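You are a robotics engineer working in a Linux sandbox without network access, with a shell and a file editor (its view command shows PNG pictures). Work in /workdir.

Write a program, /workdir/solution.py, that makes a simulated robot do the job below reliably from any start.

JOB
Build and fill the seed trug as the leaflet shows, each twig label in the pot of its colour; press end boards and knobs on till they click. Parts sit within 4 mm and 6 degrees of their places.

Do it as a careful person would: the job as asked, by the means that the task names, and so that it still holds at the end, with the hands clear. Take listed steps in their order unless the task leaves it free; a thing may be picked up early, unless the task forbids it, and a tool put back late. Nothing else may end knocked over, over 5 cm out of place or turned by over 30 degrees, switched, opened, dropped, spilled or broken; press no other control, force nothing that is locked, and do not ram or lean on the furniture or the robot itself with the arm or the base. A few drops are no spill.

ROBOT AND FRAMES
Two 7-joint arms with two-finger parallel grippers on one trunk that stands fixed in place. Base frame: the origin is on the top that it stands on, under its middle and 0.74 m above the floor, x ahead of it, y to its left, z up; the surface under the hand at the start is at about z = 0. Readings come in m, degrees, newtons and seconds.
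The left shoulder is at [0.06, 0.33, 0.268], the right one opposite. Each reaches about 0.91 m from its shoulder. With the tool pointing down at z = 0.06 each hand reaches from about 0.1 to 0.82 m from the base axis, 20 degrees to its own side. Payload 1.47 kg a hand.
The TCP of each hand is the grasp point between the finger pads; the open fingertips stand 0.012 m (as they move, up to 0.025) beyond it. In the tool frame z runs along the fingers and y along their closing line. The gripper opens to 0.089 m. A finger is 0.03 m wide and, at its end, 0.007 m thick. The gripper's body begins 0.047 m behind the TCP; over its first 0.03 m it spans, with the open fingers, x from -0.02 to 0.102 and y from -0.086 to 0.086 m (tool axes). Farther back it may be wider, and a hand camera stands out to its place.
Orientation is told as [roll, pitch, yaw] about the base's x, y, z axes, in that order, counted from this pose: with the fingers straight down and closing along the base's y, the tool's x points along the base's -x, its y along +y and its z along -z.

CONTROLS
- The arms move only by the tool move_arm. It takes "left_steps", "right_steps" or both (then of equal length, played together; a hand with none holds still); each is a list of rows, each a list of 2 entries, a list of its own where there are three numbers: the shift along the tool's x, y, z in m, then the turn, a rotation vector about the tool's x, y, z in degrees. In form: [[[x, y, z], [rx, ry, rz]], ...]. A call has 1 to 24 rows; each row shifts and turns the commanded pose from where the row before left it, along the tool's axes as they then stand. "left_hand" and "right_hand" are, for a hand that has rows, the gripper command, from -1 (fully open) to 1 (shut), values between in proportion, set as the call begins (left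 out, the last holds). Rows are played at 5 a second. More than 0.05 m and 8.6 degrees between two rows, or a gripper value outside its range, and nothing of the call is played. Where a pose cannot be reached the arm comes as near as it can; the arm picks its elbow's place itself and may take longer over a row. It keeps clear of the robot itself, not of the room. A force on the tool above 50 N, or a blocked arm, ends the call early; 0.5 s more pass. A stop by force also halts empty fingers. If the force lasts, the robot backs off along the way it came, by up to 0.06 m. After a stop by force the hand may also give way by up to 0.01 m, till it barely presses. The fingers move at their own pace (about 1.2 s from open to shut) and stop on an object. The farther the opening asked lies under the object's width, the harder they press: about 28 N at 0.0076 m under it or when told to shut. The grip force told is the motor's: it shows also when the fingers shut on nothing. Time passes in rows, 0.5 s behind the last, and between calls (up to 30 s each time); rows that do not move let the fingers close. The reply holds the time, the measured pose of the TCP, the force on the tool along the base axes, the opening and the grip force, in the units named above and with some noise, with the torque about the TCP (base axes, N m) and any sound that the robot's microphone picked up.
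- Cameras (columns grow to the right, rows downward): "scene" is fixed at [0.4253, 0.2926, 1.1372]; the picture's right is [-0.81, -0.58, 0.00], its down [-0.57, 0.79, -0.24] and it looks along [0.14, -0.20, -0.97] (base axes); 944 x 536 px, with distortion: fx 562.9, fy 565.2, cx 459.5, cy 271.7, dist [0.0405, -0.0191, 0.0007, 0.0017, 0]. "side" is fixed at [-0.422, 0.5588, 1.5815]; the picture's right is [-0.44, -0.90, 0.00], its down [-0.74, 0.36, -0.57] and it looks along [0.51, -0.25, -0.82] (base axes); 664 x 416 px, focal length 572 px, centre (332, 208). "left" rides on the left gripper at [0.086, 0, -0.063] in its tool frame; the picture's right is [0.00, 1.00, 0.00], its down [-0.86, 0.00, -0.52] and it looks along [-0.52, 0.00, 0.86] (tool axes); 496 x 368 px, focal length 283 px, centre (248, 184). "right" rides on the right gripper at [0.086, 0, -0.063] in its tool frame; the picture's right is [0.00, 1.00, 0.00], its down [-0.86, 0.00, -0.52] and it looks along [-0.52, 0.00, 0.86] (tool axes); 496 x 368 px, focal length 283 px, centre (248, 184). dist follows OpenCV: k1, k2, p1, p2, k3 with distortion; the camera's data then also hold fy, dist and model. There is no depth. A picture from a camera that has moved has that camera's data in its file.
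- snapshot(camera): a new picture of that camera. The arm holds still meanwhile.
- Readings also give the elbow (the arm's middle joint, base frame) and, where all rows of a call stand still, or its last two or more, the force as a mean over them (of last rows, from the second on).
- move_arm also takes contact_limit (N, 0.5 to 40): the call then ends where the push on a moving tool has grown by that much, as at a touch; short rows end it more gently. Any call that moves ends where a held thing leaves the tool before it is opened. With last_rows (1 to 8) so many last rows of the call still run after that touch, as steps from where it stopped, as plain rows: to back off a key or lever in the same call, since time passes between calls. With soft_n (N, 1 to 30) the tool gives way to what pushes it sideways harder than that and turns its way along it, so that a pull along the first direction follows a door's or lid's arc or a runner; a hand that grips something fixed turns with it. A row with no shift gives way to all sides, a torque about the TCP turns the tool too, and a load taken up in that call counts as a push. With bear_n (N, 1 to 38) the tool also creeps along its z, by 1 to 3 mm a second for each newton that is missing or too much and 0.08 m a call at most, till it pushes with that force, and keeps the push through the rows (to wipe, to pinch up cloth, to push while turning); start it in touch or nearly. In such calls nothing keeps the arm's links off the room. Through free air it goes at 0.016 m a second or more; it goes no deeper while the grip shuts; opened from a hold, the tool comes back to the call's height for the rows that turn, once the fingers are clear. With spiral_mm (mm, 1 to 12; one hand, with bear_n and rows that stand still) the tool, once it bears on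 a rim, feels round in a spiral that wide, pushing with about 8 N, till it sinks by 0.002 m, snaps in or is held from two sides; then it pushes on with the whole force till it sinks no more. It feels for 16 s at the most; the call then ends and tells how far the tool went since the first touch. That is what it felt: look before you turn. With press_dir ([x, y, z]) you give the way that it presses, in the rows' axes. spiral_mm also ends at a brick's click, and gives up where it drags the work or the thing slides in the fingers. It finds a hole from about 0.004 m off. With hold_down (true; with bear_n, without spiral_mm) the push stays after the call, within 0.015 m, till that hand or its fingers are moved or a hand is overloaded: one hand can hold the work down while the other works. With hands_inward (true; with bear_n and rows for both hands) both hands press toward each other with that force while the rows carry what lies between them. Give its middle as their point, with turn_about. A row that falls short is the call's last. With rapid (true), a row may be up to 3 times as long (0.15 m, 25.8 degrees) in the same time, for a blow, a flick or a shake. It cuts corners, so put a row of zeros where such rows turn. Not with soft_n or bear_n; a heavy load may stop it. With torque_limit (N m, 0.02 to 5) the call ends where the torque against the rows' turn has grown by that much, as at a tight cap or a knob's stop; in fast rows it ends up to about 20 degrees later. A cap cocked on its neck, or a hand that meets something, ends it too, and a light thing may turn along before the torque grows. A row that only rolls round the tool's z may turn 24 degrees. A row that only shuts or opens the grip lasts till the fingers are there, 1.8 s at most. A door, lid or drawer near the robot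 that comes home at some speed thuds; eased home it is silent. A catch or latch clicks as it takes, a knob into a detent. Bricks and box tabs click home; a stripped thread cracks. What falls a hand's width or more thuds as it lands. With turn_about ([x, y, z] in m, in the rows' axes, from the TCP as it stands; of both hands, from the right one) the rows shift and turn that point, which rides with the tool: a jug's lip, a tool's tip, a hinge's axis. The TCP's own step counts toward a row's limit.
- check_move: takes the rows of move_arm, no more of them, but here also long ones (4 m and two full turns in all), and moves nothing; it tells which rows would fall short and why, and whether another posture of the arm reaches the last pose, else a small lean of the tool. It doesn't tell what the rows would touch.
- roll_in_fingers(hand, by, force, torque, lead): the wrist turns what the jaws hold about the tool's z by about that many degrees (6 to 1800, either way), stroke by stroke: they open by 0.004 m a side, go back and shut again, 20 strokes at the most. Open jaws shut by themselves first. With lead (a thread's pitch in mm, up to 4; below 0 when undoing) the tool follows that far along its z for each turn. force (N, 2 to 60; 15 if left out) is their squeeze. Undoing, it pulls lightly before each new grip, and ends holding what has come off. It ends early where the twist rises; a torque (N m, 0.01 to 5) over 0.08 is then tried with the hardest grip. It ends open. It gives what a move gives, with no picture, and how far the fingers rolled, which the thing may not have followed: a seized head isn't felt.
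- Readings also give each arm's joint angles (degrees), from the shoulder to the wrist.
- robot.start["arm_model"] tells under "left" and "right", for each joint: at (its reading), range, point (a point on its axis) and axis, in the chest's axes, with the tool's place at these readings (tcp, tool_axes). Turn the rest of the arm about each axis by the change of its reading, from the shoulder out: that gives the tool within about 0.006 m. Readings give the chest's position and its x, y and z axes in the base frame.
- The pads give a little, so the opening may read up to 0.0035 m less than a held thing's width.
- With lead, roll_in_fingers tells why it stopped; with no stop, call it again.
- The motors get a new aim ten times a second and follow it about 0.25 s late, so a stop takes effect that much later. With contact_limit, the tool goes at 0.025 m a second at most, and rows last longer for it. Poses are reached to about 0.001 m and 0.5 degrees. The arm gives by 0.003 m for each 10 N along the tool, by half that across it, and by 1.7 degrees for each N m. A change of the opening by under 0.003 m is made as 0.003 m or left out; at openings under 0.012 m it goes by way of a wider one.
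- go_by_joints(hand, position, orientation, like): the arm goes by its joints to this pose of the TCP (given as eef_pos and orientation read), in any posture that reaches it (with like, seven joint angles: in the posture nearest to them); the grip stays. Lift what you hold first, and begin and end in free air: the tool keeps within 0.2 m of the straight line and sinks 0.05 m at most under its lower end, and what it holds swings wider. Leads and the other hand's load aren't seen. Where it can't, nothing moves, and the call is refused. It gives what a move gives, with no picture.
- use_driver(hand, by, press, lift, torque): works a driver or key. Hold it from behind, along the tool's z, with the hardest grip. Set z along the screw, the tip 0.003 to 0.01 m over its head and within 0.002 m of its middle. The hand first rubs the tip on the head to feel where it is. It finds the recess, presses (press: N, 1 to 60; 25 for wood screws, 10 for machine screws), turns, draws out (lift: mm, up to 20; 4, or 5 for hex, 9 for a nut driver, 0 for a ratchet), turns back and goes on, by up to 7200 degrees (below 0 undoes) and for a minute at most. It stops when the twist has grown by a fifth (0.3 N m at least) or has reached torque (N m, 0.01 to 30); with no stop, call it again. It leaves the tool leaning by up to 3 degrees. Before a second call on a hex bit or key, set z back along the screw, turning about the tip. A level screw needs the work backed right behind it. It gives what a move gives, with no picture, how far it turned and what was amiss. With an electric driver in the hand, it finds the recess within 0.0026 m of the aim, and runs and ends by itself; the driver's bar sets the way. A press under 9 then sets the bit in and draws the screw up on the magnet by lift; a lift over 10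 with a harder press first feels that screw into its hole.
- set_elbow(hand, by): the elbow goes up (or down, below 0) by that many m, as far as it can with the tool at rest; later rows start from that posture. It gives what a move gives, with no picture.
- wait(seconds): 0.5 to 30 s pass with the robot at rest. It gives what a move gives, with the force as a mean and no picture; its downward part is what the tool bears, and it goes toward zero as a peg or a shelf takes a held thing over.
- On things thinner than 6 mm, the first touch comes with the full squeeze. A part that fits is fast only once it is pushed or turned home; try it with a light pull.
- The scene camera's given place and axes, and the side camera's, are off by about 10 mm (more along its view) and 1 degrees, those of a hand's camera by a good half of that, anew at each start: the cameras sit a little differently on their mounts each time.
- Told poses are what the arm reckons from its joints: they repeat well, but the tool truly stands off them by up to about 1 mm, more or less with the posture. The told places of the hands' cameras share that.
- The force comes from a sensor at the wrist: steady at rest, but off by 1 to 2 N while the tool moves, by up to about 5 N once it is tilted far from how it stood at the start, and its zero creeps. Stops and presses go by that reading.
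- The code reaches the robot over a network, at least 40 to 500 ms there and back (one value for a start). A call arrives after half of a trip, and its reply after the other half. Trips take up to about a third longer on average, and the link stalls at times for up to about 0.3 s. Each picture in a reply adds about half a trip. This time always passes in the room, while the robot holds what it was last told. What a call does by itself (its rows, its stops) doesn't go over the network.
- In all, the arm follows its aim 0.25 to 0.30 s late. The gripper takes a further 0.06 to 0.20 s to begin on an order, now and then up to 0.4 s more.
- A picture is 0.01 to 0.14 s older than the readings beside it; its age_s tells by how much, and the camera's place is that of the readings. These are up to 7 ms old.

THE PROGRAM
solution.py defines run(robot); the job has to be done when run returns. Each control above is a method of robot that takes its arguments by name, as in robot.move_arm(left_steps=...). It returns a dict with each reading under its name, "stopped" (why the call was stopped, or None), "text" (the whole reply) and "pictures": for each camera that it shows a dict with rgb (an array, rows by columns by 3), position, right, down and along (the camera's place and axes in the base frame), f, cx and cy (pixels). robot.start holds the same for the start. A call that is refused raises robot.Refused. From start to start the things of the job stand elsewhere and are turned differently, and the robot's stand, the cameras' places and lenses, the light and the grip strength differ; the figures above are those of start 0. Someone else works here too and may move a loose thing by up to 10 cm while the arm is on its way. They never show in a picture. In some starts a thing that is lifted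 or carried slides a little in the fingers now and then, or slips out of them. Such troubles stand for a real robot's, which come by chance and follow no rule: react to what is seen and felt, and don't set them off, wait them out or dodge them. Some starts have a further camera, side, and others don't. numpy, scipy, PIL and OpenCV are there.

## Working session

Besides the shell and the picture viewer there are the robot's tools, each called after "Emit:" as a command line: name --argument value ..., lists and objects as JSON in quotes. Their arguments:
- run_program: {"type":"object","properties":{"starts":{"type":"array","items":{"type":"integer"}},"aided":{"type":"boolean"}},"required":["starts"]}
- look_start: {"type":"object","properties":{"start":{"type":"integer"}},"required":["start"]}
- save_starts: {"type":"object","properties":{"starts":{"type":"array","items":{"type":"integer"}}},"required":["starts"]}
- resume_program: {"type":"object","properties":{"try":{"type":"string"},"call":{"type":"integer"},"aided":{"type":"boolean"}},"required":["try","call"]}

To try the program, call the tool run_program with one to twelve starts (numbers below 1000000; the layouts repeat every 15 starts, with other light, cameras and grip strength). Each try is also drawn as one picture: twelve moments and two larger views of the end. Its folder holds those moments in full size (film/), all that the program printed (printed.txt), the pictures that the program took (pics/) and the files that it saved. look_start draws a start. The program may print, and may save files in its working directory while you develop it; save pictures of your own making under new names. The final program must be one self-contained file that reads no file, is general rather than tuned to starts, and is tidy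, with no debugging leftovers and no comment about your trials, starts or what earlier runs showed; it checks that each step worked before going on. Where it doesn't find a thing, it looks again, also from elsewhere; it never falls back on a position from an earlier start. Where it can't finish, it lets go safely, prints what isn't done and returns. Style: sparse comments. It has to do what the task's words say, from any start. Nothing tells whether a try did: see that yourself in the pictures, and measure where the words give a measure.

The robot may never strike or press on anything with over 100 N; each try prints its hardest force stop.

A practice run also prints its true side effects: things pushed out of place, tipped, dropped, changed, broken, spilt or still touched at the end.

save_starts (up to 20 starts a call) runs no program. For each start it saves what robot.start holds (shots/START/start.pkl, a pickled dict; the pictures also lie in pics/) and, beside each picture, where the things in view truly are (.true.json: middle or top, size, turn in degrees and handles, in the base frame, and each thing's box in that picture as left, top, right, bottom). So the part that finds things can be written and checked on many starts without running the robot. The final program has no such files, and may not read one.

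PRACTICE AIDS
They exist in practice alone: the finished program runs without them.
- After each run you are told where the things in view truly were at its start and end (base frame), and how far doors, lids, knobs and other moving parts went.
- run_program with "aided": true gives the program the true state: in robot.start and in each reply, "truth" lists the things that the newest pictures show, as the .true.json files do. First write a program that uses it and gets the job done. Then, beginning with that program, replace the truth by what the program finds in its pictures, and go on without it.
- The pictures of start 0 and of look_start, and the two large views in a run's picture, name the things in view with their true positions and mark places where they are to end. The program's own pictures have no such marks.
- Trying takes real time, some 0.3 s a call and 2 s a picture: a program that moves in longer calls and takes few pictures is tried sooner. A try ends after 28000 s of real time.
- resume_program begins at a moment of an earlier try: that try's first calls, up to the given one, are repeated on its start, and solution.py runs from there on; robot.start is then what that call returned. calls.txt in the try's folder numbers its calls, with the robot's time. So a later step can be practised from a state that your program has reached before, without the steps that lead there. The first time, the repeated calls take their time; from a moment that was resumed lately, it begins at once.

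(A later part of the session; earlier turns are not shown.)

```bash
cd /workdir && cat src/50_hand.py
```

```text
# ---------------------------------------------------------------- moving

STILL = [[0.0, 0.0, 0.0], [0.0, 0.0, 0.0]]
ROW_SHIFT, ROW_TURN = 0.04, 8.0
SLIDING = np.array([1, 0, 1, 0, 1, 0])
LEVERS = np.array([1.0, 1.0, 0.7, 0.8, 0.4, 0.5, 0.25])


class Barred(Trouble):
    """An arm cannot get to where it was sent."""


def eased(rows):
    """Fractions along a stretch that would take this many rows at full speed, with a soft start and end."""
    steps = np.arange(int(np.ceil(rows + 1.2)))
    speed = np.minimum(1, (np.minimum(steps, steps[::-1]) + 0.6) / 1.8)
    return np.cumsum(speed) / speed.sum()


def straight(start, goal, step):
    way = untwist(inverse(start) @ goal)
    rows = max(apart(start, goal) / step, angle_between(start, goal) / ROW_TURN * ROW_SHIFT / 2 / step)
    return [start @ twist(way * part) for part in eased(rows)]


def gaps_at(boxes, poses, obstacles, most):
    """For each pose, the gap between the boxes there and the obstacles."""
    return boxes.at(poses).gaps(obstacles, most).reshape(-1, len(boxes)).min(1)


def room(boxes, poses, obstacles, most=0.05):
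    """The same, with the table as a further obstacle."""
    return np.minimum(gaps_at(boxes, poses, obstacles, most), boxes.at(poses).bottom().reshape(-1, len(boxes)).min(1))


class Hand:
    """One arm with its gripper and camera."""

    def __init__(self, bench, name):
        self.bench, self.name, self.camera = bench, name, Camera()
        self.arm = Arm(bench.state["arm_model"][name], bench.state["chest position"])
        self.held, self.grasp, self.grip, self.held_width = None, None, None, 0.0
        self.stand, self.failed, self.shunned = None, [], np.zeros((0, 7))
        side = np.sign(self.arm.shoulder[1])
        self.aloft = np.array([self.arm.sign * side * 66.0, -25, 0, 111, 0, 94, 0])
        self.parked = np.array([self.arm.sign * side * 66.0, -6, 0, 114, 0, 82, 0])

    def reading(self, key):
        return np.array(self.bench.state[f"{self.name}_{key}"], float)

    @property
    def other(self):
        return next(hand for hand in self.bench.hands if hand is not self)

    @property
    def pose(self):
        pose = shift(*self.reading("eef_pos"))
        pose[:3, :3] = Rotation.from_euler("xyz", self.reading("orientation"), degrees=True).as_matrix()
        return pose @ FINGERS_DOWN

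    @property
    def joints(self):
        return self.reading("joint angles")

    @property
    def opening(self):
        return float(self.reading("grip_width"))

    def body(self, joints=None):
        pose = self.pose if joints is None else self.arm.tool(joints)
        links = self.arm.links(self.joints if joints is None else joints)
        return join([*links, self.arm.column, hand_boxes(self.opening).at(pose)])

    def body_to_stay(self):
        """Its body where it stands if it holds something, else where it would wait."""
        return self.body(None if self.held else self.parked)

    def tool_boxes(self):
        boxes = hand_boxes(self.opening)
        if self.held:
            sunk = inverse(self.pose) @ raised(self.held.pose, -0.02)
            boxes += self.held.shape.boxes.at([self.grip, sunk])
        return boxes

    def take(self, thing, grasp):
        thing.rest_on(None)
        self.held, self.grasp, self.held_width = thing, grasp, self.opening
        self.grip = inverse(self.pose) @ thing.pose @ grasp.entry @ inverse(grasp.pose)
        self.square_grip()

    def grip_slack(self):
        """How far the held part may sit off its grip; the turn of a small one is too hard to see."""
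        return GRIPPED * [1, 1, 1, 1, min(self.held.shape.size / 0.06, 1) ** 2, 1] if self.grasp.firm else SETTLED

    def grasp_as_held(self):
        grasp = copy.copy(self.grasp)
        grasp.pose = inverse(self.grip)
        return grasp

    def square_grip(self):
        """The flat pads leave a part only a slide along them and a turn about their closing line."""
        if self.grasp.firm:
            self.grip = twist(untwist(self.grip @ self.grasp.pose) * SLIDING) @ inverse(self.grasp.pose)
        self.held.move(self.pose @ self.grip)

    def oddness(self, poses):
        """How many samples of its outline have to speak for each of these poses of the held part, to be believed."""
        pads = self.pose @ shift(z=0.012)
        changes = poses @ inverse(self.pose @ self.grip) @ pads - pads
        aside, drop = np.linalg.norm(changes[:, :2, 3], axis=1), abs(changes[:, 2, 3])
        return 800 * aside + 150 * drop + 25 * np.linalg.norm(changes[:, :3, 0], axis=1)

    def likely_slides(self, views, samples):
        """The poses to which the held part may have slid in the fingers that fit the views best."""
        pads = self.pose @ shift(z=0.012)
        down = unit(-UP @ pads[:3, :3] * [1, 0, 1])
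        moves = np.array([[*(down * drop + np.cross(down, [0, aside, 0])), 0, np.radians(angle), 0]
                          for drop in np.arange(-0.009, 0.042, 0.0015) for aside in (0, -0.003, 0.003, -0.007, 0.007)
                          for angle in (0, -3, 3, -6, 6, -10, 10, *range(-45, -10, 5), *range(15, 50, 5))])
        poses = pads @ twist(moves) @ inverse(pads) @ self.pose @ self.grip
        masks = {view: view.free_of(view.body) for view in views}
        scores = samples * outline_scores(masks, self.held.whole(), poses, 400) - self.oddness(poses)
        chosen = []
        for k in np.argsort(-scores)[:200]:
            if all(abs((moves[k] - moves[other]) / GRIPPED).max() > 0.9 for other in chosen):
                chosen.append(k)
        return poses[chosen[:3]]

    def sight_load(self, views):
        """Measures in the views how the part sits in the fingers."""
        thing, things = self.held, self.bench.things

        def fitted(pose):
            thing.move(pose)
            fit(views, {thing: self.grip_slack()}, things, (6, 4, 2.5, 1.5), axes={thing: self.pose})
            return thing.pose, *support(views, [thing], things)

        self.square_grip()
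        tries = [fitted(thing.pose)]
        samples = max(tries[0][2], 15)
        if tries[0][1] < 0.9:
            tries += [fitted(pose) for pose in self.likely_slides(views, samples)]
        poses, shares, _ = map(np.array, zip(*tries))
        thing.move(poses[np.argmax(samples * shares - self.oddness(poses))])
        slid = by_its_ends(views, thing, things)
        if apart(slid, thing.pose) > MM:
            fitted(slid)
        self.grip = inverse(self.pose) @ thing.pose

    def call(self, method, **arguments):
        try:
            self.bench.state = getattr(self.bench.robot, method)(**arguments)
        except self.bench.robot.Refused as refusal:
            raise Barred(f"the {self.name} arm refused a move: {refusal}") from None
        self.bench.clicks += ("snap" in self.bench.state["text"]) - ("pop" in self.bench.state["text"])
        for hand in self.bench.hands:
            hand.mind_load(hand is self and "left the tool" in (self.bench.state["stopped"] or ""))
        return self.bench.state["stopped"]

    def mind_load(self, gone):
        if self.held:
            self.held.move(self.pose @ self.grip)
            if gone or self.opening < self.held_width - 0.004:
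                thing, self.held = self.held, None
                self.bench.lose(thing)
                raise Trouble(f"the {thing} slipped out of the {self.name} hand")

    def play(self, rows, opening=None, **options):
        if opening is not None:
            options[f"{self.name}_hand"] = float(np.clip(1 - 2 * opening / FULL_OPENING, -1, 1))
        return self.call("move_arm", **{f"{self.name}_steps": rows}, **options)

    def rows_through(self, poses):
        steps = [untwist(inverse(a) @ b) for a, b in zip([self.pose, *poses], poses)]
        return [[step[:3].tolist(), np.degrees(step[3:]).tolist()] for step in steps]

    def follow(self, poses, **options):
        """Leads the tool through the poses; returns why it stopped early, if it did."""
        for part in np.array_split(poses, -(-len(poses) // 22)):
            stopped = self.play(self.rows_through(part) + [STILL] * 2, **options)
            if stopped:
                return stopped
        return None

    def glide(self, goal, step=0.015, **options):
        return self.follow(straight(self.pose, goal, step), **options)

    def is_at(self, goal, within=0.003):
        return apart(self.pose, goal) < within and angle_between(self.pose, goal) < within * 600

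    def arrive(self, goal, within=0.002):
        """Takes up what is left of the way to the goal."""
        for _ in range(2):
            if self.is_at(goal, within) or not self.is_at(goal, 0.025) or self.glide(goal, contact_limit=4):
                break
        if not self.is_at(goal):
            raise Barred(f"the {self.name} arm fell short")

    def bear(self, force, spiral=0, rows=()):
        """Presses straight down with this force, giving way sideways or else feeling round in a spiral."""
        manner = {"spiral_mm": spiral} if spiral else {"soft_n": 10 if rows else 1.5}
        self.play([STILL] * (4 if rows else 8) + list(rows), bear_n=force,
                  press_dir=(-UP @ self.pose[:3, :3]).tolist(), **manner)

    def set_opening(self, opening):
        if abs(opening - self.opening) > 0.002:
            self.play([STILL], opening)

    def arm_room(self, postures, obstacles, most=0.05):
        """The gap between the arm's links and the obstacles; the shoulder counts once the tall leaflet is found."""
        links = self.arm.links(postures)[0 if self.bench.all_of(LEAFLET) else 1:]
        return np.min([np.minimum(link.gaps(obstacles, most), link.bottom()).reshape(len(postures), -1).min(1)
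                       for link in links], 0)

    def robot_room(self, postures, tool, other):
        """The gap between this arm with its tool and the rest of the robot, at each posture."""
        own = gaps_at(tool, self.arm.tool(postures), MAST + other + self.arm.column + self.arm.crown, 0.06)
        return np.minimum(own, self.arm_room(postures, MAST + other, 0.06) + 0.02)

    def lifted(self, near, free):
        """Free ways up from this posture, drawn aside where need be, and back along the tool."""
        pose = self.arm.tool(near)[0]
        outward = unit((pose[:3, 3] - self.arm.shoulder) * [1, 1, 0])
        asides = [outward * pull for pull in (0, -0.03, -0.07, -0.12, -0.2, -0.3, 0.05, 0.12)]
        asides += [apply(turn("z", yaw), outward * 0.09) for yaw in (150, 210, 110, 250, 60, 300)]
        groups = [[shift(*(aside + UP * z)) @ pose for aside in asides] for z in (0.04, 0.09, 0.16, 0.24, 0.34)]
        groups += [[pose @ shift(z=-back)] for back in (0.08, 0.16) if lean_of(pose) < 165]
        ways = [[near]]
        for joints, fine in (self.arm.solve(group, near) for group in groups):
            further = (way + [posture] for posture in joints[fine & (abs(joints[:, 6] - near[6]) < 90)]
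                       for way in (ways[0], ways[-1]) if free(way[-1], posture))
            ways.extend(itertools.islice(further, 1))
        return ways

    def between(self, start, goal):
        """Postures close together on the joints' direct way."""
        poses = self.arm.tool(np.linspace(start, goal, 7))
        pace = max(apart(a, b) + angle_between(a, b) / 400 for a, b in zip(poses, poses[1:]))
        return np.linspace(start, goal, 3 + int(6 * pace / 0.02))

    def ways(self, start, goal, free):
        """Lists of postures to go by, from the most direct to ever wider detours."""
        yield [start, goal]
        ups, downs = self.lifted(start, free), self.lifted(goal, free)
        pairs = [(ups[i], downs[j]) for i, j in sorted(itertools.product(range(len(ups)), range(len(downs))), key=sum)]
        for up, down in pairs:
            yield up + down[::-1]
        for up, down in pairs:
            yield up + [np.r_[way[-1][0], self.aloft[1:6], way[-1][6]] for way in (up, down)] + down[::-1]

    def explore(self, start, goal, clear):
        """Grows a tree of random moves from either end till the two meet; returns the way, or None."""
        def grow(tree, toward):
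            path = min(tree, key=lambda path: np.linalg.norm((path[-1] - toward) * LEVERS))
            postures = self.between(path[-1], toward)
            count = np.logical_and.accumulate(clear(postures)).sum()
            if count == len(postures) or count > 3:
                tree.append(path + [toward if count == len(postures) else postures[count * 2 // 3]])
                return tree[-1]
            return path

        trees = [[start]], [[goal]]
        for turn_of in range(400):
            own, other = trees[turn_of % 2], trees[1 - turn_of % 2]
            toward = own[CHANCE.integers(len(own))][-1] + CHANCE.normal(size=7) * CHANCE.choice([3, 8, 20]) / LEVERS
            if CHANCE.random() < 0.3:
                toward[:6] = self.aloft[:6] + CHANCE.normal(size=6) * [50, 10, 0, 10, 20, 20]
            toward[2] *= 0.2
            path = grow(own, toward.clip(*self.arm.limits.T))
            back = grow(other, path[-1])
            if back[-1] is path[-1]:
                return (path + back[-2::-1])[::-1 if turn_of % 2 else 1]
        return None

    def route(self, goal, thorough):
        """Postures to go by on a free way to the goal posture, or None."""
        start = self.joints
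        tool, obstacles, other = self.tool_boxes(), self.bench.obstacles(self.held), self.other.body()
        ends = self.arm.tool([start, goal])

        def gaps(postures):
            poses = self.arm.tool(postures)
            return np.array([room(tool, poses, Boxes(), 1.0), room(tool, poses, obstacles),
                             self.arm_room(postures, obstacles), self.robot_room(postures, tool, other)])

        at_ends, verdicts = gaps(np.array([start, goal])), {}
        shunned = self.shunned[abs(self.shunned - start).max(1) > 8]

        def clear(postures, berth):
            """The gaps asked for grow from what there is at either end."""
            poses = self.arm.tool(postures)
            away = (np.linalg.norm(poses[:, None, :3, 3] - ends[:, :3, 3], axis=2)
                    + 0.06 * np.linalg.norm(poses[:, None, :3, :3] - ends[:, :3, :3], axis=(2, 3)))
            grown = at_ends[:, None] - 0.004 + np.multiply.outer([0.3, 0.15, 0.07, 0.07], (away - 0.04).clip(0))
            asked = np.minimum(grown.min(2), [[0.07], [berth], [berth], [min(berth, 0.025)]])
            return (gaps(postures) > asked).all(0) & (abs(postures[:, None] - shunned).max(2) > 8).all(1)

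        def free(a, b, berth):
            key = (frozenset((a.tobytes(), b.tobytes())), berth)
            if key not in verdicts:
                verdicts[key] = clear(self.between(a, b), berth).all()
            return verdicts[key]

        usual, least = self.bench.berth, self.bench.berth * 0.6
        for berth, tries in ((0.045, 20), (usual, None), (least, None if thorough else 0)):
            ways = self.ways(start, goal, functools.partial(free, berth=min(berth, usual)))
            for way in itertools.islice(ways, tries):
                legs = list(zip(way, way[1:]))
                if all(free(*leg, berth) for leg in (legs[-1], *legs[:-1])):
                    return way[1:]
        path = self.explore(start, goal, functools.partial(clear, berth=least)) if thorough else None
        if not path:
            return None
        way = [0]
        while way[-1] < len(path) - 1:
            here = way[-1]
            further = (k for k in range(len(path) - 1, here + 1, -1) if free(path[here], path[k], least))
            way.append(next(further, here + 1))
        return [path[k] for k in way[1:]]

    def repose(self, joints):
        """Goes to a posture by the joints, which keeps the elbow up."""
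        pose = self.arm.tool(joints)[0] @ inverse(FINGERS_DOWN)
        return self.call("go_by_joints", hand=self.name, position=pose[:3, 3].tolist(), like=joints.tolist(),
                         orientation=Rotation.from_matrix(pose[:3, :3]).as_euler("xyz", degrees=True).tolist())

    def swing(self, goal):
        """Takes the joints' direct way to a posture, in nearly straight stretches; False if it ends in another.

        Where the arm turns its elbow over to get there, it goes back, and that posture is shunned from then on.
        """
        postures = self.between(self.joints, goal)
        poses = self.arm.tool(postures)
        points = poses[:, :3, 3]
        bulge = np.linalg.norm(np.cross(points - points[0], unit(points[-1] - points[0])), axis=1).max()
        if bulge > 0.13 or points[:, 2].min() < points[[0, -1], 2].min() - 0.03:
            return self.swing(postures.mean(0)) and self.swing(goal)
        if abs(goal - self.joints).max() > 12 or not self.is_at(poses[-1]):
            try:
                stopped = self.repose(goal)
            except Barred:
                stopped = self.follow(poses[1:])
            if stopped:
                raise Trouble(f"the {self.name} arm was stopped on its way: {stopped}")
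            if abs(self.joints[2]) > max(60, abs(postures[0, 2]) + 10):
                self.shunned = np.vstack([self.shunned, goal])
                self.repose(postures[0])
                return False
        return abs(goal - self.joints).max() < 24

    def clear_way(self, joints, make_room, thorough):
        """A free way to a posture; the other arm makes room if it has to."""
        other = self.other
        movable = make_room and not other.held and not other.is_parked()
        blocked = movable and self.robot_room(joints[None], self.tool_boxes(), other.body())[0] < 0.02
        way = None if blocked else self.route(joints, thorough and not movable)
        if way is None and movable:
            try:
                other.go(other.parked, False)
            except Barred:
                self.go(self.parked, False)
                other.go(other.parked, False)
            way = self.route(joints, thorough)
        if way is None:
            raise Barred(f"no free way for the {self.name} arm")
        return way

    def go(self, joints, make_room=True, thorough=True):
        """Goes to a posture, and plans anew wherever the arm takes another posture than it was given."""
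        self.withdraw()
        for _ in range(5):
            way = self.clear_way(joints, make_room, thorough)
            if all(map(self.swing, way)) or self.is_at(self.arm.tool(joints)[0], 0.01):
                return
        raise Barred(f"the {self.name} arm does not keep to its way")

    def travel(self, joints, thorough=True):
        try:
            self.go(joints, thorough=thorough)
            self.arrive(self.arm.tool(joints)[0])
        except Trouble as trouble:
            if thorough or not isinstance(trouble, Barred):
                self.failed.append(joints)
            raise

    def dislike(self, joints):
        """A cost for postures like those that did not work out."""
        return sum(3.0 * ramp(abs(joints - failed).max(-1), span, 0) for failed in self.failed for span in (4, 6, 30))

    def prepare_fingers(self, opening):
        """Sets the opening of the empty hand, at the nearest place where the fingers have the room for it."""
        self.withdraw()
        if abs(opening - self.opening) > 0.002:
            swept = join([hand_boxes(width) for width in np.linspace(self.opening, opening, 6)])
            postures = [way[-1] for way in self.lifted(self.joints, lambda a, b: True)] + [self.parked]
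            first = np.argmax(room(swept, self.arm.tool(postures), self.bench.clutter() + self.other.body()) > 0.005)
            if first:
                self.go(postures[first])
            self.set_opening(opening)

    def approach(self, stand):
        self.travel(stand.joints_above)
        self.stand = stand

    def withdraw(self):
        """Rises straight out of the stand at which the hand has worked."""
        rise = (self.stand.above - self.pose)[:3, 3] @ self.stand.up if self.stand else 0.0
        if rise > 0.003 and self.glide(raised(self.pose, rise, self.stand.up), 0.01):
            raise Trouble(f"the {self.name} hand is caught")
        self.stand = None

    def is_parked(self):
        return self.is_at(self.arm.tool(self.parked)[0], 0.02)

    def park(self):
        if not self.is_parked():
            self.go(self.parked)
```

Emit:
resume_program --try "055_start60002" --call 653 --aided true

```text
start 60002: the program ran to its end; ended at 1413 s after 1 calls; force stops 0; side effects: none; picture: runs/057_start60002/film.png
truly, at the start (base frame, m): trug floor middle [0.487, 0.025, 0.016], turned -178.0 degrees; side slat middle [0.198, -0.038, 0.029], turned 176.0 degrees; side slat middle [0.195, -0.09, 0.029], turned 176.0 degrees; pot plate middle [0.746, -0.041, 0.012], turned -180.0 degrees; red thumb pot middle [0.664, 0.1, 0.023], turned -39.0 degrees; red twig label middle [0.238, 0.041, 0.049], turned 169.0 degrees; yellow thumb pot middle [0.442, 0.183, 0.023], turned -71.0 degrees; yellow twig label middle [0.12, 0.064, 0.049], turned 169.0 degrees; blue thumb pot middle [0.208, 0.241, 0.023], turned 140.0 degrees; blue twig label middle [0.316, 0.025, 0.049], turned 169.0 degrees; purple thumb pot middle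 [0.305, -0.145, 0.023], turned 11.0 degrees; purple twig label middle [0.159, 0.056, 0.049], turned 169.0 degrees; white thumb pot middle [0.606, 0.207, 0.023], turned -84.0 degrees; white twig label middle [0.198, 0.048, 0.049], turned 169.0 degrees; green thumb pot middle [0.912, 0.132, 0.023], turned -4.0 degrees; green twig label middle [0.277, 0.033, 0.049], turned 169.0 degrees
truly, at the end (base frame, m): trug floor middle [0.487, 0.025, 0.016], turned -178.0 degrees; side slat middle [0.486, 0.095, 0.033], turned -178.0 degrees; side slat middle [0.489, -0.045, 0.033], turned -178.0 degrees; pot plate middle [0.487, 0.025, 0.035], turned -178.0 degrees; red thumb pot middle [0.554, -0.009, 0.037], turned -51.0 degrees; red twig label middle [0.554, -0.008, 0.07], turned 151.0 degrees; yellow thumb pot middle [0.488, -0.011, 0.037], turned -114.0 degrees; yellow twig label middle [0.488, -0.012, 0.07], turned 113.0 degrees; blue thumb pot middle [0.422, -0.012, 0.037], turned -168.0 degrees; blue twig label middle [0.421, -0.011, 0.07], turned 145.0 degrees; purple thumb pot middle [0.552, 0.062, 0.037], turned 38.0 degrees; purple twig label middle [0.552, 0.061, 0.07], turned 105.0 degrees; white thumb pot middle [0.486, 0.06, 0.037], turned -130.0 degrees; white twig label middle [0.486, 0.06, 0.07], turned 98.0 degrees; green thumb pot middle [0.419, 0.058, 0.037], turned -44.0 degrees; green twig label middle [0.419, 0.057, 0.07], turned 129.0 degrees
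time: 1410.8
left_eef_pos: [0.2124, -0.3043, 0.0539]
left_orientation: [-0.2, 60.0, 115.8]
left_ft_force: [-0.3, 0.5, 0.0]
left_moment: [-0.04, -0.03, 0.0]
left_grip_width: 0.0288
left_grasp_force: 0.1
left_joint angles: [38.1, 81.3, 68.0, 108.5, 26.8, -70.7, -73.4]
left_elbow: [0.26, 0.111, 0.2931]
left hand out of reach, approached as far as the arm can: row 2 (row 2: the arm would meet the robot's body; short by 0.003 m and 0.0 degrees)
right_eef_pos: [0.2244, -0.6978, 0.2764]
right_orientation: [-0.2, -10.1, 114.2]
right_ft_force: [-0.4, -0.6, 0.1]
right_moment: [0.1, -0.08, -0.01]
right_grip_width: 0.0887
right_grasp_force: 0.0
right_joint angles: [-60.8, -6.0, -5.0, 114.0, -0.3, 82.1, 
[ 35.   87.1  77.6 108.5  26.8 -74.5 -84.2] [ 0.2124 -0.3044  0.0782]
```

```bash
cd /workdir && ls runs/055_start60002 && tail -n 30 runs/055_start60002/calls.txt | cut -c1-330; cat runs/055_start60002/printed.txt | tail -n 20 | cut -c1-200
```

```text
calls.txt
film
film.png
pics
printed.txt
solution.py
637 1375.0 s move_arm
638 1377.6 s move_arm
639 1380.0 s move_arm
640 1382.4 s move_arm
641 1385.0 s move_arm
642 1388.7 s move_arm
643 1391.5 s go_by_joints
644 1393.8 s go_by_joints
645 1396.1 s go_by_joints
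646 1400.8 s go_by_joints
647 1402.8 s go_by_joints
648 1404.2 s go_by_joints
649 1405.7 s go_by_joints
650 1405.9 s snapshot
651 1410.2 s move_arm
652 1410.5 s snapshot
653 1411.9 s move_arm
654 1414.3 s move_arm
655 1442.5 s move_arm
656 1474.3 s move_arm
657 1508.3 s go_by_joints
658 1508.5 s snapshot
659 1542.6 s go_by_joints
660 1575.0 s go_by_joints
661 1575.3 s snapshot
662 1607.1 s go_by_joints
663 1638.8 s go_by_joints
664 1639.0 s snapshot
665 1647.0 s go_by_joints
666 1679.0 s move_arm
purple pot: the purple pot is not where it was
knob: the fingers did not get to the knob
knob: no free way for the left arm
knob: no free way for the left arm
knob: no free way for the left arm
knob: no free way for the left arm
knob: no free way for the left arm
knob: no free way for the left arm
knob: no free way for the left arm
knob: no way to take the knob
knob: no free way for the left arm
knob: no free way for the left arm
knob: no free way for the left arm
knob: no free way for the left arm
knob: no free way for the left arm
knob: no free way for the left arm
knob: no way to take the knob
Stopped: gave up on the knob.
Not done: knob.
```

```bash
cd /workdir && cat src/20_arm.py && cat lab.py | head -60
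```

```text
# ---------------------------------------------------------------- the robot's body

HANDS = ("left", "right")
FULL_OPENING = 0.0888
LINKS = np.array([[0, 0, 0], [0, 0, 0], [0, 0, 293], [52.5, 0, 0], [-77.5, 0, 342.5], [0, 0, 0], [-76, 0, 97]]) * MM
TOOL = shift(z=0.1498) @ turn("z", 180)
FINGERS_DOWN = turn("y", 180)
LENS = shift(0.086, 0, -0.063) @ turn("y", -31.1) @ turn("z", 90)
LINK_BOXES = {
    1: block(0, 0, -70, 8, 0, 115).grown(0.06),
    2: bar((0, 0, -170), (0, 0, -70), radius=56) + bar((0, 0, -90), (52, -20, 0), radius=58),
    3: join([bar((0, -25, 0), (0, 75, 0), radius=62), bar((0, 68, 0), (-77, 65, 80), radius=58),
             bar((0, 0, 0), (-77, 0, 80), radius=56), bar((0, 60, 0), (-77, 0, 190), radius=55),
             block(-77, -77, 0, 50, 80, 125).grown(0.054), bar((-77, 0, 80), (-77, 0, 230), radius=51)]),
    4: block(0, 0, -18, 44, -70, 0).grown(0.047),
    5: block(-76, 0, -12, 12, 0, 0).grown(0.046) + bar((-76, 0, 5), (-76, 0, 65), radius=45),
}
MAST = join([drum(52, 0, 50), block(-130, 45, -32, 32, 0, 125), block(-65, -20, -22, 22, 0, 1000),
             block(-110, 80, -70, 70, 680, 1000)])
WALLS = block(-400, -230, -2000, 2000, 0, 2000) + block(1120, 1300, -2000, 2000, 0, 2000)
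COLUMN = join([drum(70, 0, 110, 12), drum(54, 0, 300, 12), block(-95, -50, -30, 30, 0, 70)])
PALM = join([block(-23, 23, -53, 53, -77, -45), block(-31, 31, -53, 53, -115, -77),
             block(-38, 38, -53, 53, -180, -115), block(-58, -30, -18, 18, -119, -79)])
CAMERA_BODY = block(72, 104, -14, 14, -96, -58) + bar((34, 0, -122), (82, 0, -88), 9, 9)


def finger_swing(opening):
    return np.arcsin((opening / 2 - 0.0089) / 0.055)


def tip_reach(opening):
    """How far the fingertips stand beyond the TCP."""
    return 0.055 * np.cos(finger_swing(opening)) - 0.030


def finger_boxes(opening):
    y, tip = opening / 2 / MM, tip_reach(opening) / MM
    swing = finger_swing(opening) + np.radians(26)
    knuckle = (0, 35 + 47 * np.sin(swing), -90 + 47 * np.cos(swing))
    finger = join([block(-15.3, 15.3, y, y + 7, tip - 38, tip), block(-10, 10, y, y + 14, tip - 38, tip - 13),
                   block(-15, 15, y + 1, y + 19, tip - 54, tip - 38),
                   bar((0, y + 14, tip - 48), knuckle, 8, 0, radius=7), bar(knuckle, (0, 35, -90), radius=8)])
    return finger.at([np.eye(4), turn("z", 180)])


def hand_boxes(opening):
    return finger_boxes(opening) + PALM + CAMERA_BODY


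class Arm:
    """Kinematics of one arm; joint angles in degrees, many postures at a time."""

    def __init__(self, model, chest):
        self.shoulder = np.array(model["point"][0]) + chest
        self.sign = np.sign(model["axis"][0][2])
        self.limits = np.array(model["range"]) + [[8, -8], [8, -8], [8, -8], [36, -18], [8, -8], [8, -8], [12, -12]]
        self.column = COLUMN.at(shift(*self.shoulder[:2]))
        self.parts = {k: boxes if self.shoulder[1] > 0 else boxes.mirrored() for k, boxes in LINK_BOXES.items()}
        self.crown = Boxes(shift(*self.shoulder), [0, 0, 0], 0.1)

    def frames(self, joints):
        joints = np.radians(np.reshape(joints, (-1, 7)))
        pose, frames = shift(*self.shoulder), []
        for k in range(7):
            i, j, angle = (2, 0, joints[:, k]) if k % 2 else (0, 1, self.sign * joints[:, k])
            step = np.tile(shift(*LINKS[k]), (len(joints), 1, 1))
            step[:, i, i] = step[:, j, j] = np.cos(angle)
            step[:, j, i], step[:, i, j] = np.sin(angle), -np.sin(angle)
            pose = pose @ step
            frames.append(pose)
        return frames + [pose @ TOOL]

    def tool(self, joints):
        return self.frames(joints)[-1]

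    def links(self, joints):
        """The links' boxes, one group for each link."""
        frames = self.frames(joints)
        return [boxes.at(frames[k]) for k, boxes in self.parts.items()]

    def first_guess(self, poses):
        along = poses[:, :3, 2]
        knee = poses[:, :3, 3] - 0.2468 * along - self.shoulder
        bearing = np.arctan2(knee[:, 1], knee[:, 0])
        pitch = np.arctan2(along[:, 0] * np.cos(bearing) + along[:, 1] * np.sin(bearing), along[:, 2]) % (2 * np.pi)
        out = np.hypot(knee[:, 0], knee[:, 1]) + 0.076 * np.cos(pitch)
        height = knee[:, 2] - 0.076 * np.sin(pitch)
        upper, fore = np.hypot(0.0525, 0.293), np.hypot(0.0775, 0.3425)
        bend = np.arccos(np.clip((out ** 2 + height ** 2 - upper ** 2 - fore ** 2) / (2 * upper * fore), -1, 0.98))
        lift = np.arctan2(out, height) - np.arctan2(fore * np.sin(bend), upper + fore * np.cos(bend))
        joints = np.zeros((len(poses), 7))
        joints[:, 0] = self.sign * np.degrees(bearing)
        joints[:, 1] = np.degrees(lift) - 10.2
        joints[:, 3] = np.degrees(bend) + 22.9
        joints[:, 5] = np.degrees(pitch) - joints[:, 1] - joints[:, 3]
        rest = self.tool(joints)[:, :3, :3].transpose(0, 2, 1) @ poses[:, :3, :3]
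        joints[:, 6] = self.sign * np.degrees(np.arctan2(rest[:, 1, 0] - rest[:, 0, 1], rest[:, 0, 0] + rest[:, 1, 1]))
        return joints

    def flipped_guess(self, poses):
        """Postures with the wrist turned over, which reach nearer to the shoulder."""
        joints = self.solve(poses)[0]
        roll = -150 * np.sign(joints[:, 4])
        return np.c_[joints[:, :2], 0 * roll, joints[:, 3].clip(None, 150), roll, -joints[:, 5], joints[:, 6] + 180]

    def solve(self, poses, like=None):
        """Elbow-up postures for the tool poses, or those nearest to `like`; and which of them can be taken."""
        poses = np.reshape(poses, (-1, 4, 4))
        like = self.first_guess(poses) if like is None else np.broadcast_to(like, (len(poses), 7))
        joints = like.astype(float)
        for _ in range(10):
            frames = self.frames(joints)
            tool = frames[-1]
            error = np.c_[poses[:, :3, 3] - tool[:, :3, 3],
                          0.1 * np.cross(tool[:, :3, :3], poses[:, :3, :3], axis=1).sum(2)]
            axes = np.stack([f[:, :3, 1] if k % 2 else self.sign * f[:, :3, 2] for k, f in enumerate(frames[:7])], 1)
            levers = tool[:, None, :3, 3] - np.stack([f[:, :3, 3] for f in frames[:7]], 1)
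            jacobian = np.concatenate([np.cross(axes, levers), 0.2 * axes], 2)
            ease = np.radians(like - joints) * [0, 0, 0.7, 0, 0.2, 0, 0]
            wanted = error - (ease[:, None] @ jacobian)[:, 0]
            square = jacobian.transpose(0, 2, 1) @ jacobian + 2e-6 * np.eye(6)
            step = ease + (jacobian @ np.linalg.solve(square, wanted[..., None]))[..., 0]
            joints += np.degrees(step / np.maximum(1, abs(step).max(1, keepdims=True) / 0.5))
        joints = (joints + 180) % 360 - 180
        within = ((joints > self.limits[:, 0]) & (joints < self.limits[:, 1])).all(1)
        return joints, within & (abs(error).max(1) < 0.001) & (abs(joints[:, 2]) < 45)


import sys,time,json,glob,pickle,os
exec(open('/workdir/main.py').read()); exec(open('/workdir/dev/00_log.py').read())
from PIL import Image
from tools import load_cam,sheet
ST0=pickle.load(open('/workdir/shots/0/start.pkl','rb'))
def body_of(st,q=None):
    out=[MAST]
    for h in HANDS:
        arm=Arm(st['arm_model'][h],st['chest position'])
        j=st[h+'_joint angles'] if q is None else q[h]
        out+=arm.links(j)+[arm.column,hand_boxes(FULL_OPENING).at(arm.tool(j))]
    return join(out)
def draw(view,things,S=1.0,crop=None,gamma=0.75,body=False):
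    im=cv2.resize((255*(view.rgb/255)**gamma).astype(np.uint8),None,fx=S,fy=S,interpolation=cv2.INTER_CUBIC)
    if body:
        m=cv2.resize(view.free_of(view.body),im.shape[1::-1],interpolation=cv2.INTER_NEAREST)
        im[cv2.morphologyEx(m,cv2.MORPH_GRADIENT,np.ones((2,2)))>0]=(255,255,0)
    for t in things:
        e,o=view.visible_edges(t,solids(things,t))
        for u,k in zip((view.project(e['point'])+.5)*S-.5,o):
            cv2.circle(im,(int(round(u[0])),int(round(u[1]))),int(S>=1.9),(255,0,255) if k else (0,255,255),-1)
    if crop: im=im[max(0,int(crop[1]*S)):int(crop[3]*S),max(0,int(crop[0]*S)):int(crop[2]*S)]
    return im
class Run:
    """Replays the pictures of a run offline."""
    class Refused(Exception): pass
    def __init__(s,name):
        s.dir=glob.glob(f'/workdir/runs/{name}*')[0]; s.snaps,s.final=pickle.load(open(s.dir+'/snaps.pkl','rb')); s.start=ST0
        s.files=sorted(f for f in glob.glob(s.dir+'/pics/*.png') if not os.path.basename(f).startswith('000'))
        s.files.sort(key=lambda f:int(os.path.basename(f).split('_')[0])); s.calls=sorted(s.snaps); s.files=s.files[-len(s.calls):]; s.bench=Bench(s)
    def snapshot(s,camera): return {'pictures':{camera:load_cam(s.files[s.calls.index(s.call)])}}
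    def view(s,call,world=None):
        s.call=call; name,d=s.snaps[call]; b=s.bench
        if world!='keep': _thaw(b,d if world is None else s.final if world=='final' else s.snaps[world][1])
        b.state=d['state']
        return _pic(b,next((h for h in b.hands if h.name==name),None))
def residuals(pairs,things,round_=False,reach=2.5):
    """pairs: (view,thing). Prints the median outward miss (mm) of each edge."""
    G={}
    for v,t in pairs:
        e,o=v.visible_edges(t,solids(things,t))
        if not len(e): continue
        px,n,w=v.match(e,o,reach); d=np.linalg.norm(e['point']-v.eye,axis=1)
        m=((px-v.project(e['point']))*n).sum(1)*d/v.lens[0,0]*1e3; l=placed(e,inverse(t.pose))
        for q,al,f,oo,mm,ww,dd in zip(l['point']*1e3,l['along'],l['faces'],o,m,w,d):
            if ww<.3 or dd>.4: continue
            if round_: key=('ring' if abs(al[2])<.01 else 'side',round(float(q[2]),1),round(float(np.hypot(*q[:2])),1),'out' if oo else 'in')
            else: key=tuple('*' if abs(a)>.1 else str(round(abs(x) if i<2 else x,1)) for i,(x,a) in enumerate(zip(q,al)))+('out' if oo else 'in',)
            G.setdefault(key,[]).append(mm)
    for k in sorted(G):
        if len(G[k])>=10: print(k,len(G[k]),'%.2f ±%.2f'%(np.median(G[k]),1.5*np.median(abs(G[k]-np.median(G[k])))),end=' ; ')
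    print()
__all__=[k for k in list(globals()) if not k.startswith('__')]
```

```bash
cd /workdir && cat src/70_grips.py
```

```text
# ---------------------------------------------------------------- choosing a grip

HEIGHTS = np.array([0, 0.008, 0.02, 0.035, 0.05, 0.07, 0.095, 0.125, 0.16, 0.2, 0.25])
TILTS = (0, 10, -10, 20, -20, 30, -30, 40, -40, 50, -50, 60, -60)


class Grasp:
    """A way to hold a part: the tool's pose in the part's frame, and the openings (given in mm) round it.

    With a lean the tool comes a little askew, and the part rights itself between the pads as they shut.
    A grasp that is not firm takes a board by its edges, where it may stay askew.
    """

    def __init__(self, point, pad, width, tilt, cost=0.0, yaw=0.0, spare=16.0, lean=0.0, roll=0.0, firm=True):
        self.width, self.wide, self.loose, self.firm = width * MM, (width + spare) * MM, (width + 9) * MM, firm
        tips = (shift(*np.multiply(point, MM)) @ turn("x", roll) @ turn("z", yaw) @ FINGERS_DOWN @ turn("y", tilt)
                @ shift(z=pad * MM))
        back = shift(z=-tip_reach(self.width))
        self.pose = tips @ back
        self.entry = raised(tips, (self.wide / 2 + 0.002) * abs(np.sin(np.radians(lean)))) @ turn("x", lean) @ back
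        self.lean, self.cost = lean, cost + min(abs(tilt), 90) / 20 + abs(lean) / 2


def off_table(height, pad, tilt):
    return max(height, 1.8 + pad * np.cos(np.radians(tilt)) + 15.3 * abs(np.sin(np.radians(tilt))))


def all_round(point, width, tilts, cost, pads=(6, 2.5, -1), **options):
    """Grasps at a point from either side, tilted within a range."""
    return [Grasp(point, pad, width, tilt, cost + (pads[0] - pad) / 2.5, **options)
            for pad in pads for tilt in range(-165, 181, 15) if tilts[0] <= abs(tilt) <= tilts[1]]


def across(z, width):
    """Grasps over the height of a long part that lies on its side."""
    return [grasp for x in (20, -20, 40, -40, 60, -60, 80, -80) for roll in (90, -90)
            for grasp in all_round((x, 0, z), width, (0, 30), 4 + abs(abs(x) - 40) / 40, roll=roll, firm=False)]


PLATE_WEBS = ((0, 0, 0, 29, 0), (66, 0, 0, 29, 1.5), (-66, 0, 0, 29, 1.5),
              *[(x, y, 90, 25, 1.5) for x in (33, -33) for y in (35, -35)])
PLATE_DIPS = (*[(tilt, z, 0) for tilt in (0, 8, 15, 20) for z in (-4, -1.5)], (30, 0.4, 5.5), (40, 2.6, 9.3),
              (0, 1, 0), (10, 3.6, 0), (20, 6.1, 5), (30, 8.6, 7))
GRASPS = {
    END: [Grasp((0, 0, z), 10, 10, tilt, (z - 87) / 20) for z in (87, 93, 99) for tilt in TILTS[:9]],
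    SLAT: [Grasp((x, 0, 34 - pad), pad, 8, tilt, abs(x) / 30 + (9 - pad) / 2)
           for x in range(-96, 97, 12) for pad in (9, 5) for tilt in TILTS[:9] if not tilt or not x % 24],
    PLATE: [Grasp(apply(flat(x, y, z, yaw), (-lead * side, 0, 0)), 0, width, tilt * side, cost + (z + 4) / 3, yaw, 34)
            for x, y, yaw, width, cost in PLATE_WEBS for tilt, z, lead in PLATE_DIPS
            for side in ((1, -1) if tilt else (1,))],
    HANDLE: [Grasp((x, 0, off_table(0, 5, tilt)), 5, 22, tilt, abs(x) / 30, spare=20 - abs(lean) * 0.7, lean=lean)
             for x in (0, 25, -25, 50, -50, 75, -75, 95, -95) for tilt in TILTS[:9]
             for lean in (0, 7, -7, 11, -11, 15, -15) if abs(tilt) < 15 or not lean],
    POT: [Grasp((0, 0, 43), 6, 46.5, tilt, (16 - spare) / 4, spare=spare) for tilt in TILTS for spare in (16, 9)],
    LABEL: [Grasp((0, 0, 78), 9, 9, tilt, spare=15) for tilt in TILTS],
    KNOB: [Grasp((0, 0, off_table(10, 6, tilt)), 6, 19.5, tilt, (20 - spare) / 8, spare=spare)
           for tilt in TILTS for spare in (20, 9)],
}
FALLEN_GRASPS = {
    END: [*all_round((0, 0, 129), 8, (0, 135), 4, yaw=90, firm=False),
          *all_round((0, 0, 124), 8, (0, 60), 4, yaw=90, firm=False),
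          *all_round((0, 0, -17), 60, (90, 120), 3, yaw=90, firm=False),
          *all_round((0, 0, -7), 60, (135, 180), 3, yaw=90, firm=False),
          *[grasp for x in (35, -35) for grasp in all_round((x, 0, 50), 10, (45, 105), 2, [6])]],
    SLAT: across(17, 34) + [grasp for x in (40, -40, 80, -80) for grasp in all_round((x, 0, 4), 8, (135, 180), 3, [6])],
    HANDLE: across(6, 12),
    POT: [*[grasp for z, tilts in ((40, (75, 120)), (31, (120, 165))) for spare in (16, 9)
            for grasp in all_round((0, 0, z), 46.5, tilts, 5 - spare / 4, [6], spare=spare)],
          *[Grasp((0, 0, 23), pad, 46.5, 0, 9 - pad / 3, spare=11, roll=roll)
            for pad in (6, 1, -4) for roll in (90, -90)]],
    LABEL: [*[grasp for z in (69, 45, 20)
              for grasp in all_round((0, 0, z), 9, (60, 135), (69 - z) / 10, (6, 2.5), spare=15)],
            *[Grasp((0, 0, z + 15 * way), pad, 9, side * (90 + tilt * way), (89 - z) / 10 + tilt / 8, spare=15)
              for z in (72, 45) for tilt, pad in ((15, -1.5), (30, -6), (45, -11.8))
              for way, side in itertools.product((1, -1), repeat=2)]],
    KNOB: [*[grasp for z, tilts in ((18, (75, 120)), (12, (60, 120)), (6, (135, 165)))
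             for grasp in all_round((0, 0, z), 19.5, tilts, (18 - z) / 5, (6, 2.5))],
           *[Grasp((0, 0, z), pad, 19.5, side * tilt, 4)
             for tilt, z, pad in ((60, 6, -1), (120, 12, -1), (45, 2, -4), (135, 15, -4)) for side in (1, -1)]],
    PLATE: [],
}
FALLEN_GRASPS = {shape: [grasp for grasp in grasps
                         if hand_boxes(grasp.width + 2 * MM).at(grasp.pose).gaps(shape.solid).min() > 0.8 * MM]
                 for shape, grasps in FALLEN_GRASPS.items()}
PUSHES = {shape: [Grasp((0, 0, top), 0, 0, tilt, abs(tilt) / 5, spare=0) for tilt in (0, 7, -7, 14, -14, 21, -21)]
          for shape, top in ((END, 136), (KNOB, 22))}
RISE = {END: 0.095, SLAT: 0.07, PLATE: 0.07, HANDLE: 0.05, POT: 0.07, LABEL: 0.07, KNOB: 0.05}


def pushes_on(thing):
    """Ways to set shut fingertips on the middle of a thing, however it lies."""
    middle = apply(thing.pose, thing.shape.skin()[0]).mean(0)
    pushes = []
    for yaw, tilt in itertools.product(range(0, 360, 20), (0, 15, -15, 30, -30)):
        push = Grasp((0, 0, 0), 0, 0, tilt, yaw=yaw, spare=0)
        poses = inverse(thing.pose) @ [shift(*middle + UP * height) @ push.pose for height in np.arange(0, 0.1, MM)]
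        push.pose = push.entry = poses[np.argmax(gaps_at(hand_boxes(0.0), poses, thing.shape.solid, 0.003) > 0.002)]
        pushes.append(push)
    return pushes


class Stand:
    """A tool pose at which a part is taken or left, with the pose above it from which the tool comes straight."""

    def __init__(self, part, tools, postures, cost):
        self.part, self.cost = part, cost
        self.tool, self.above, self.joints, self.joints_above = tools[0], tools[-1], postures[0], postures[-1]
        self.rise, self.up = apart(self.above, self.tool), unit((self.above - self.tool)[:3, 3])


class Access:
    """The stands from which the hands can take a thing at a pose, or leave it there.

    `elbow` is the gap that the arm's links have to keep from the obstacles.
    """

    def __init__(self, thing, pose, obstacles, taking=False, elbow=0.008, grace=0.0, flipped=False):
        self.thing, self.shape, self.taking, self.flipped = thing, thing.shape, taking, flipped
        self.obstacles, self.elbow, self.grace = obstacles.grown(-grace), elbow, grace
        self.own = thing.shape.solid.at(pose)
        self.grasps = GRASPS[self.shape] + FALLEN_GRASPS[self.shape] * has_fallen(pose)
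        self.poses = np.array([pose @ turn("z", yaw) for yaw in range(0, 360, thing.shape.repeat or 4)])
        self.stands = functools.cache(lambda hand, grasp: list(self.search(hand, grasp)))

    def open_to(self, hands):
        return any(self.stands(hand, grasp) for grasp in self.grasps for hand in hands)

    def search(self, hand, grasp):
        entry, opening = (grasp.entry, grasp.wide) if self.taking else (grasp.pose, grasp.loose)
        opened, carried = hand_boxes(opening), self.shape.boxes.at(inverse(entry))
        fingers, other = opened + finger_boxes(grasp.width), hand.other.body(hand.other.parked).grown(-self.grace)
        poses = self.poses[abs(self.poses[:, 2] @ grasp.pose[:, 1]) < 0.8]
        poses = poses[room(fingers, poses @ entry, Boxes()) > 0.0005 - self.grace]
        poses = poses[gaps_at(fingers, poses @ entry, self.obstacles, 0.002) > 0.0012]
        if not len(poses):
            return
        postures, fine = hand.arm.solve(poses @ entry, hand.arm.flipped_guess(poses @ entry) if self.flipped else None)
        fine = np.flatnonzero(fine & (hand.robot_room(postures, opened, other) > 0.008))
        for k in fine[::len(fine) // 20 + 1]:
            closing = (poses[k] @ grasp.pose)[:3, 1] * self.taking
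            column = np.array([raised(poses[k] @ entry, height, unit(UP - closing * closing[2])) for height in HEIGHTS])
            gap = gaps_at(fingers, column, self.obstacles, 0.015)
            joints, fine = hand.arm.solve(column, postures[k] if self.flipped else None)
            robot_room = hand.robot_room(joints, opened, other)
            elbow_room = np.minimum(robot_room, hand.arm_room(joints, self.obstacles) + 0.008 - self.elbow)
            fine &= (gap > 0.0012) & (elbow_room > 0.008) & (abs(joints[:, 6] - joints[0, 6]) < 90)
            fine &= gaps_at(opened, column, self.own, MM) > 0
            clear = np.minimum(gap, room(carried, column, self.obstacles, 0.015)).clip(None, 0.012)
            clear *= (HEIGHTS >= RISE[self.shape]) & np.logical_and.accumulate(fine)
            way = slice(clear.argmax() + 1)
            tight = (3 * ramp(gap[way].min(), 0.007, 0.001) + 2 * ramp(clear.max(), 0.012, 0.006)
                     + 3 * ramp(elbow_room[way].min(), 0.025, 0.008) + 6 * ramp(robot_room[way].min(), 0.013, 0.009))
            strain = (ramp(joints[way, 3].min(), 60, 25) + 2 * ramp(joints[way, 3].max(), 150, 165)
                      + ramp(abs(joints[0, 6]), 130, 210) + 4 * abs(closing[2])
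                      + 3 * ramp(lean_of(column[0]), 135, 70))
            dislike = hand.dislike(joints[way][-1])
            if clear.max() > 0.006 and dislike < 12:
                yield Stand(poses[k], column[way], joints[way], tight + strain + dislike)


class Plan:
    def __init__(self, thing, hand, grasp, take, leave):
        self.thing, self.hand, self.grasp, self.take = thing, hand, grasp, take
        turning = abs(take.joints - leave.joints).max() + abs(take.joints - hand.joints).max()
        self.cost = grasp.cost + take.cost + leave.cost + turning / 400


def cheapest(options):
    return min(filter(None, options), key=lambda option: option.cost, default=None)


def best_plan(hands, source, target, grasps=None):
    """The best hand and grasp to bring a thing from one pose to another, or None."""
    best = None
    for grasp in sorted(source.grasps if grasps is None else grasps, key=lambda grasp: grasp.cost):
        if best and grasp.cost > best.cost - 0.4:
            break
        best = cheapest([best] + [Plan(source.thing, hand, grasp, take, leave) for hand in hands
                                  for take in source.stands(hand, grasp) for leave in target.stands(hand, grasp)])
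    return best
```

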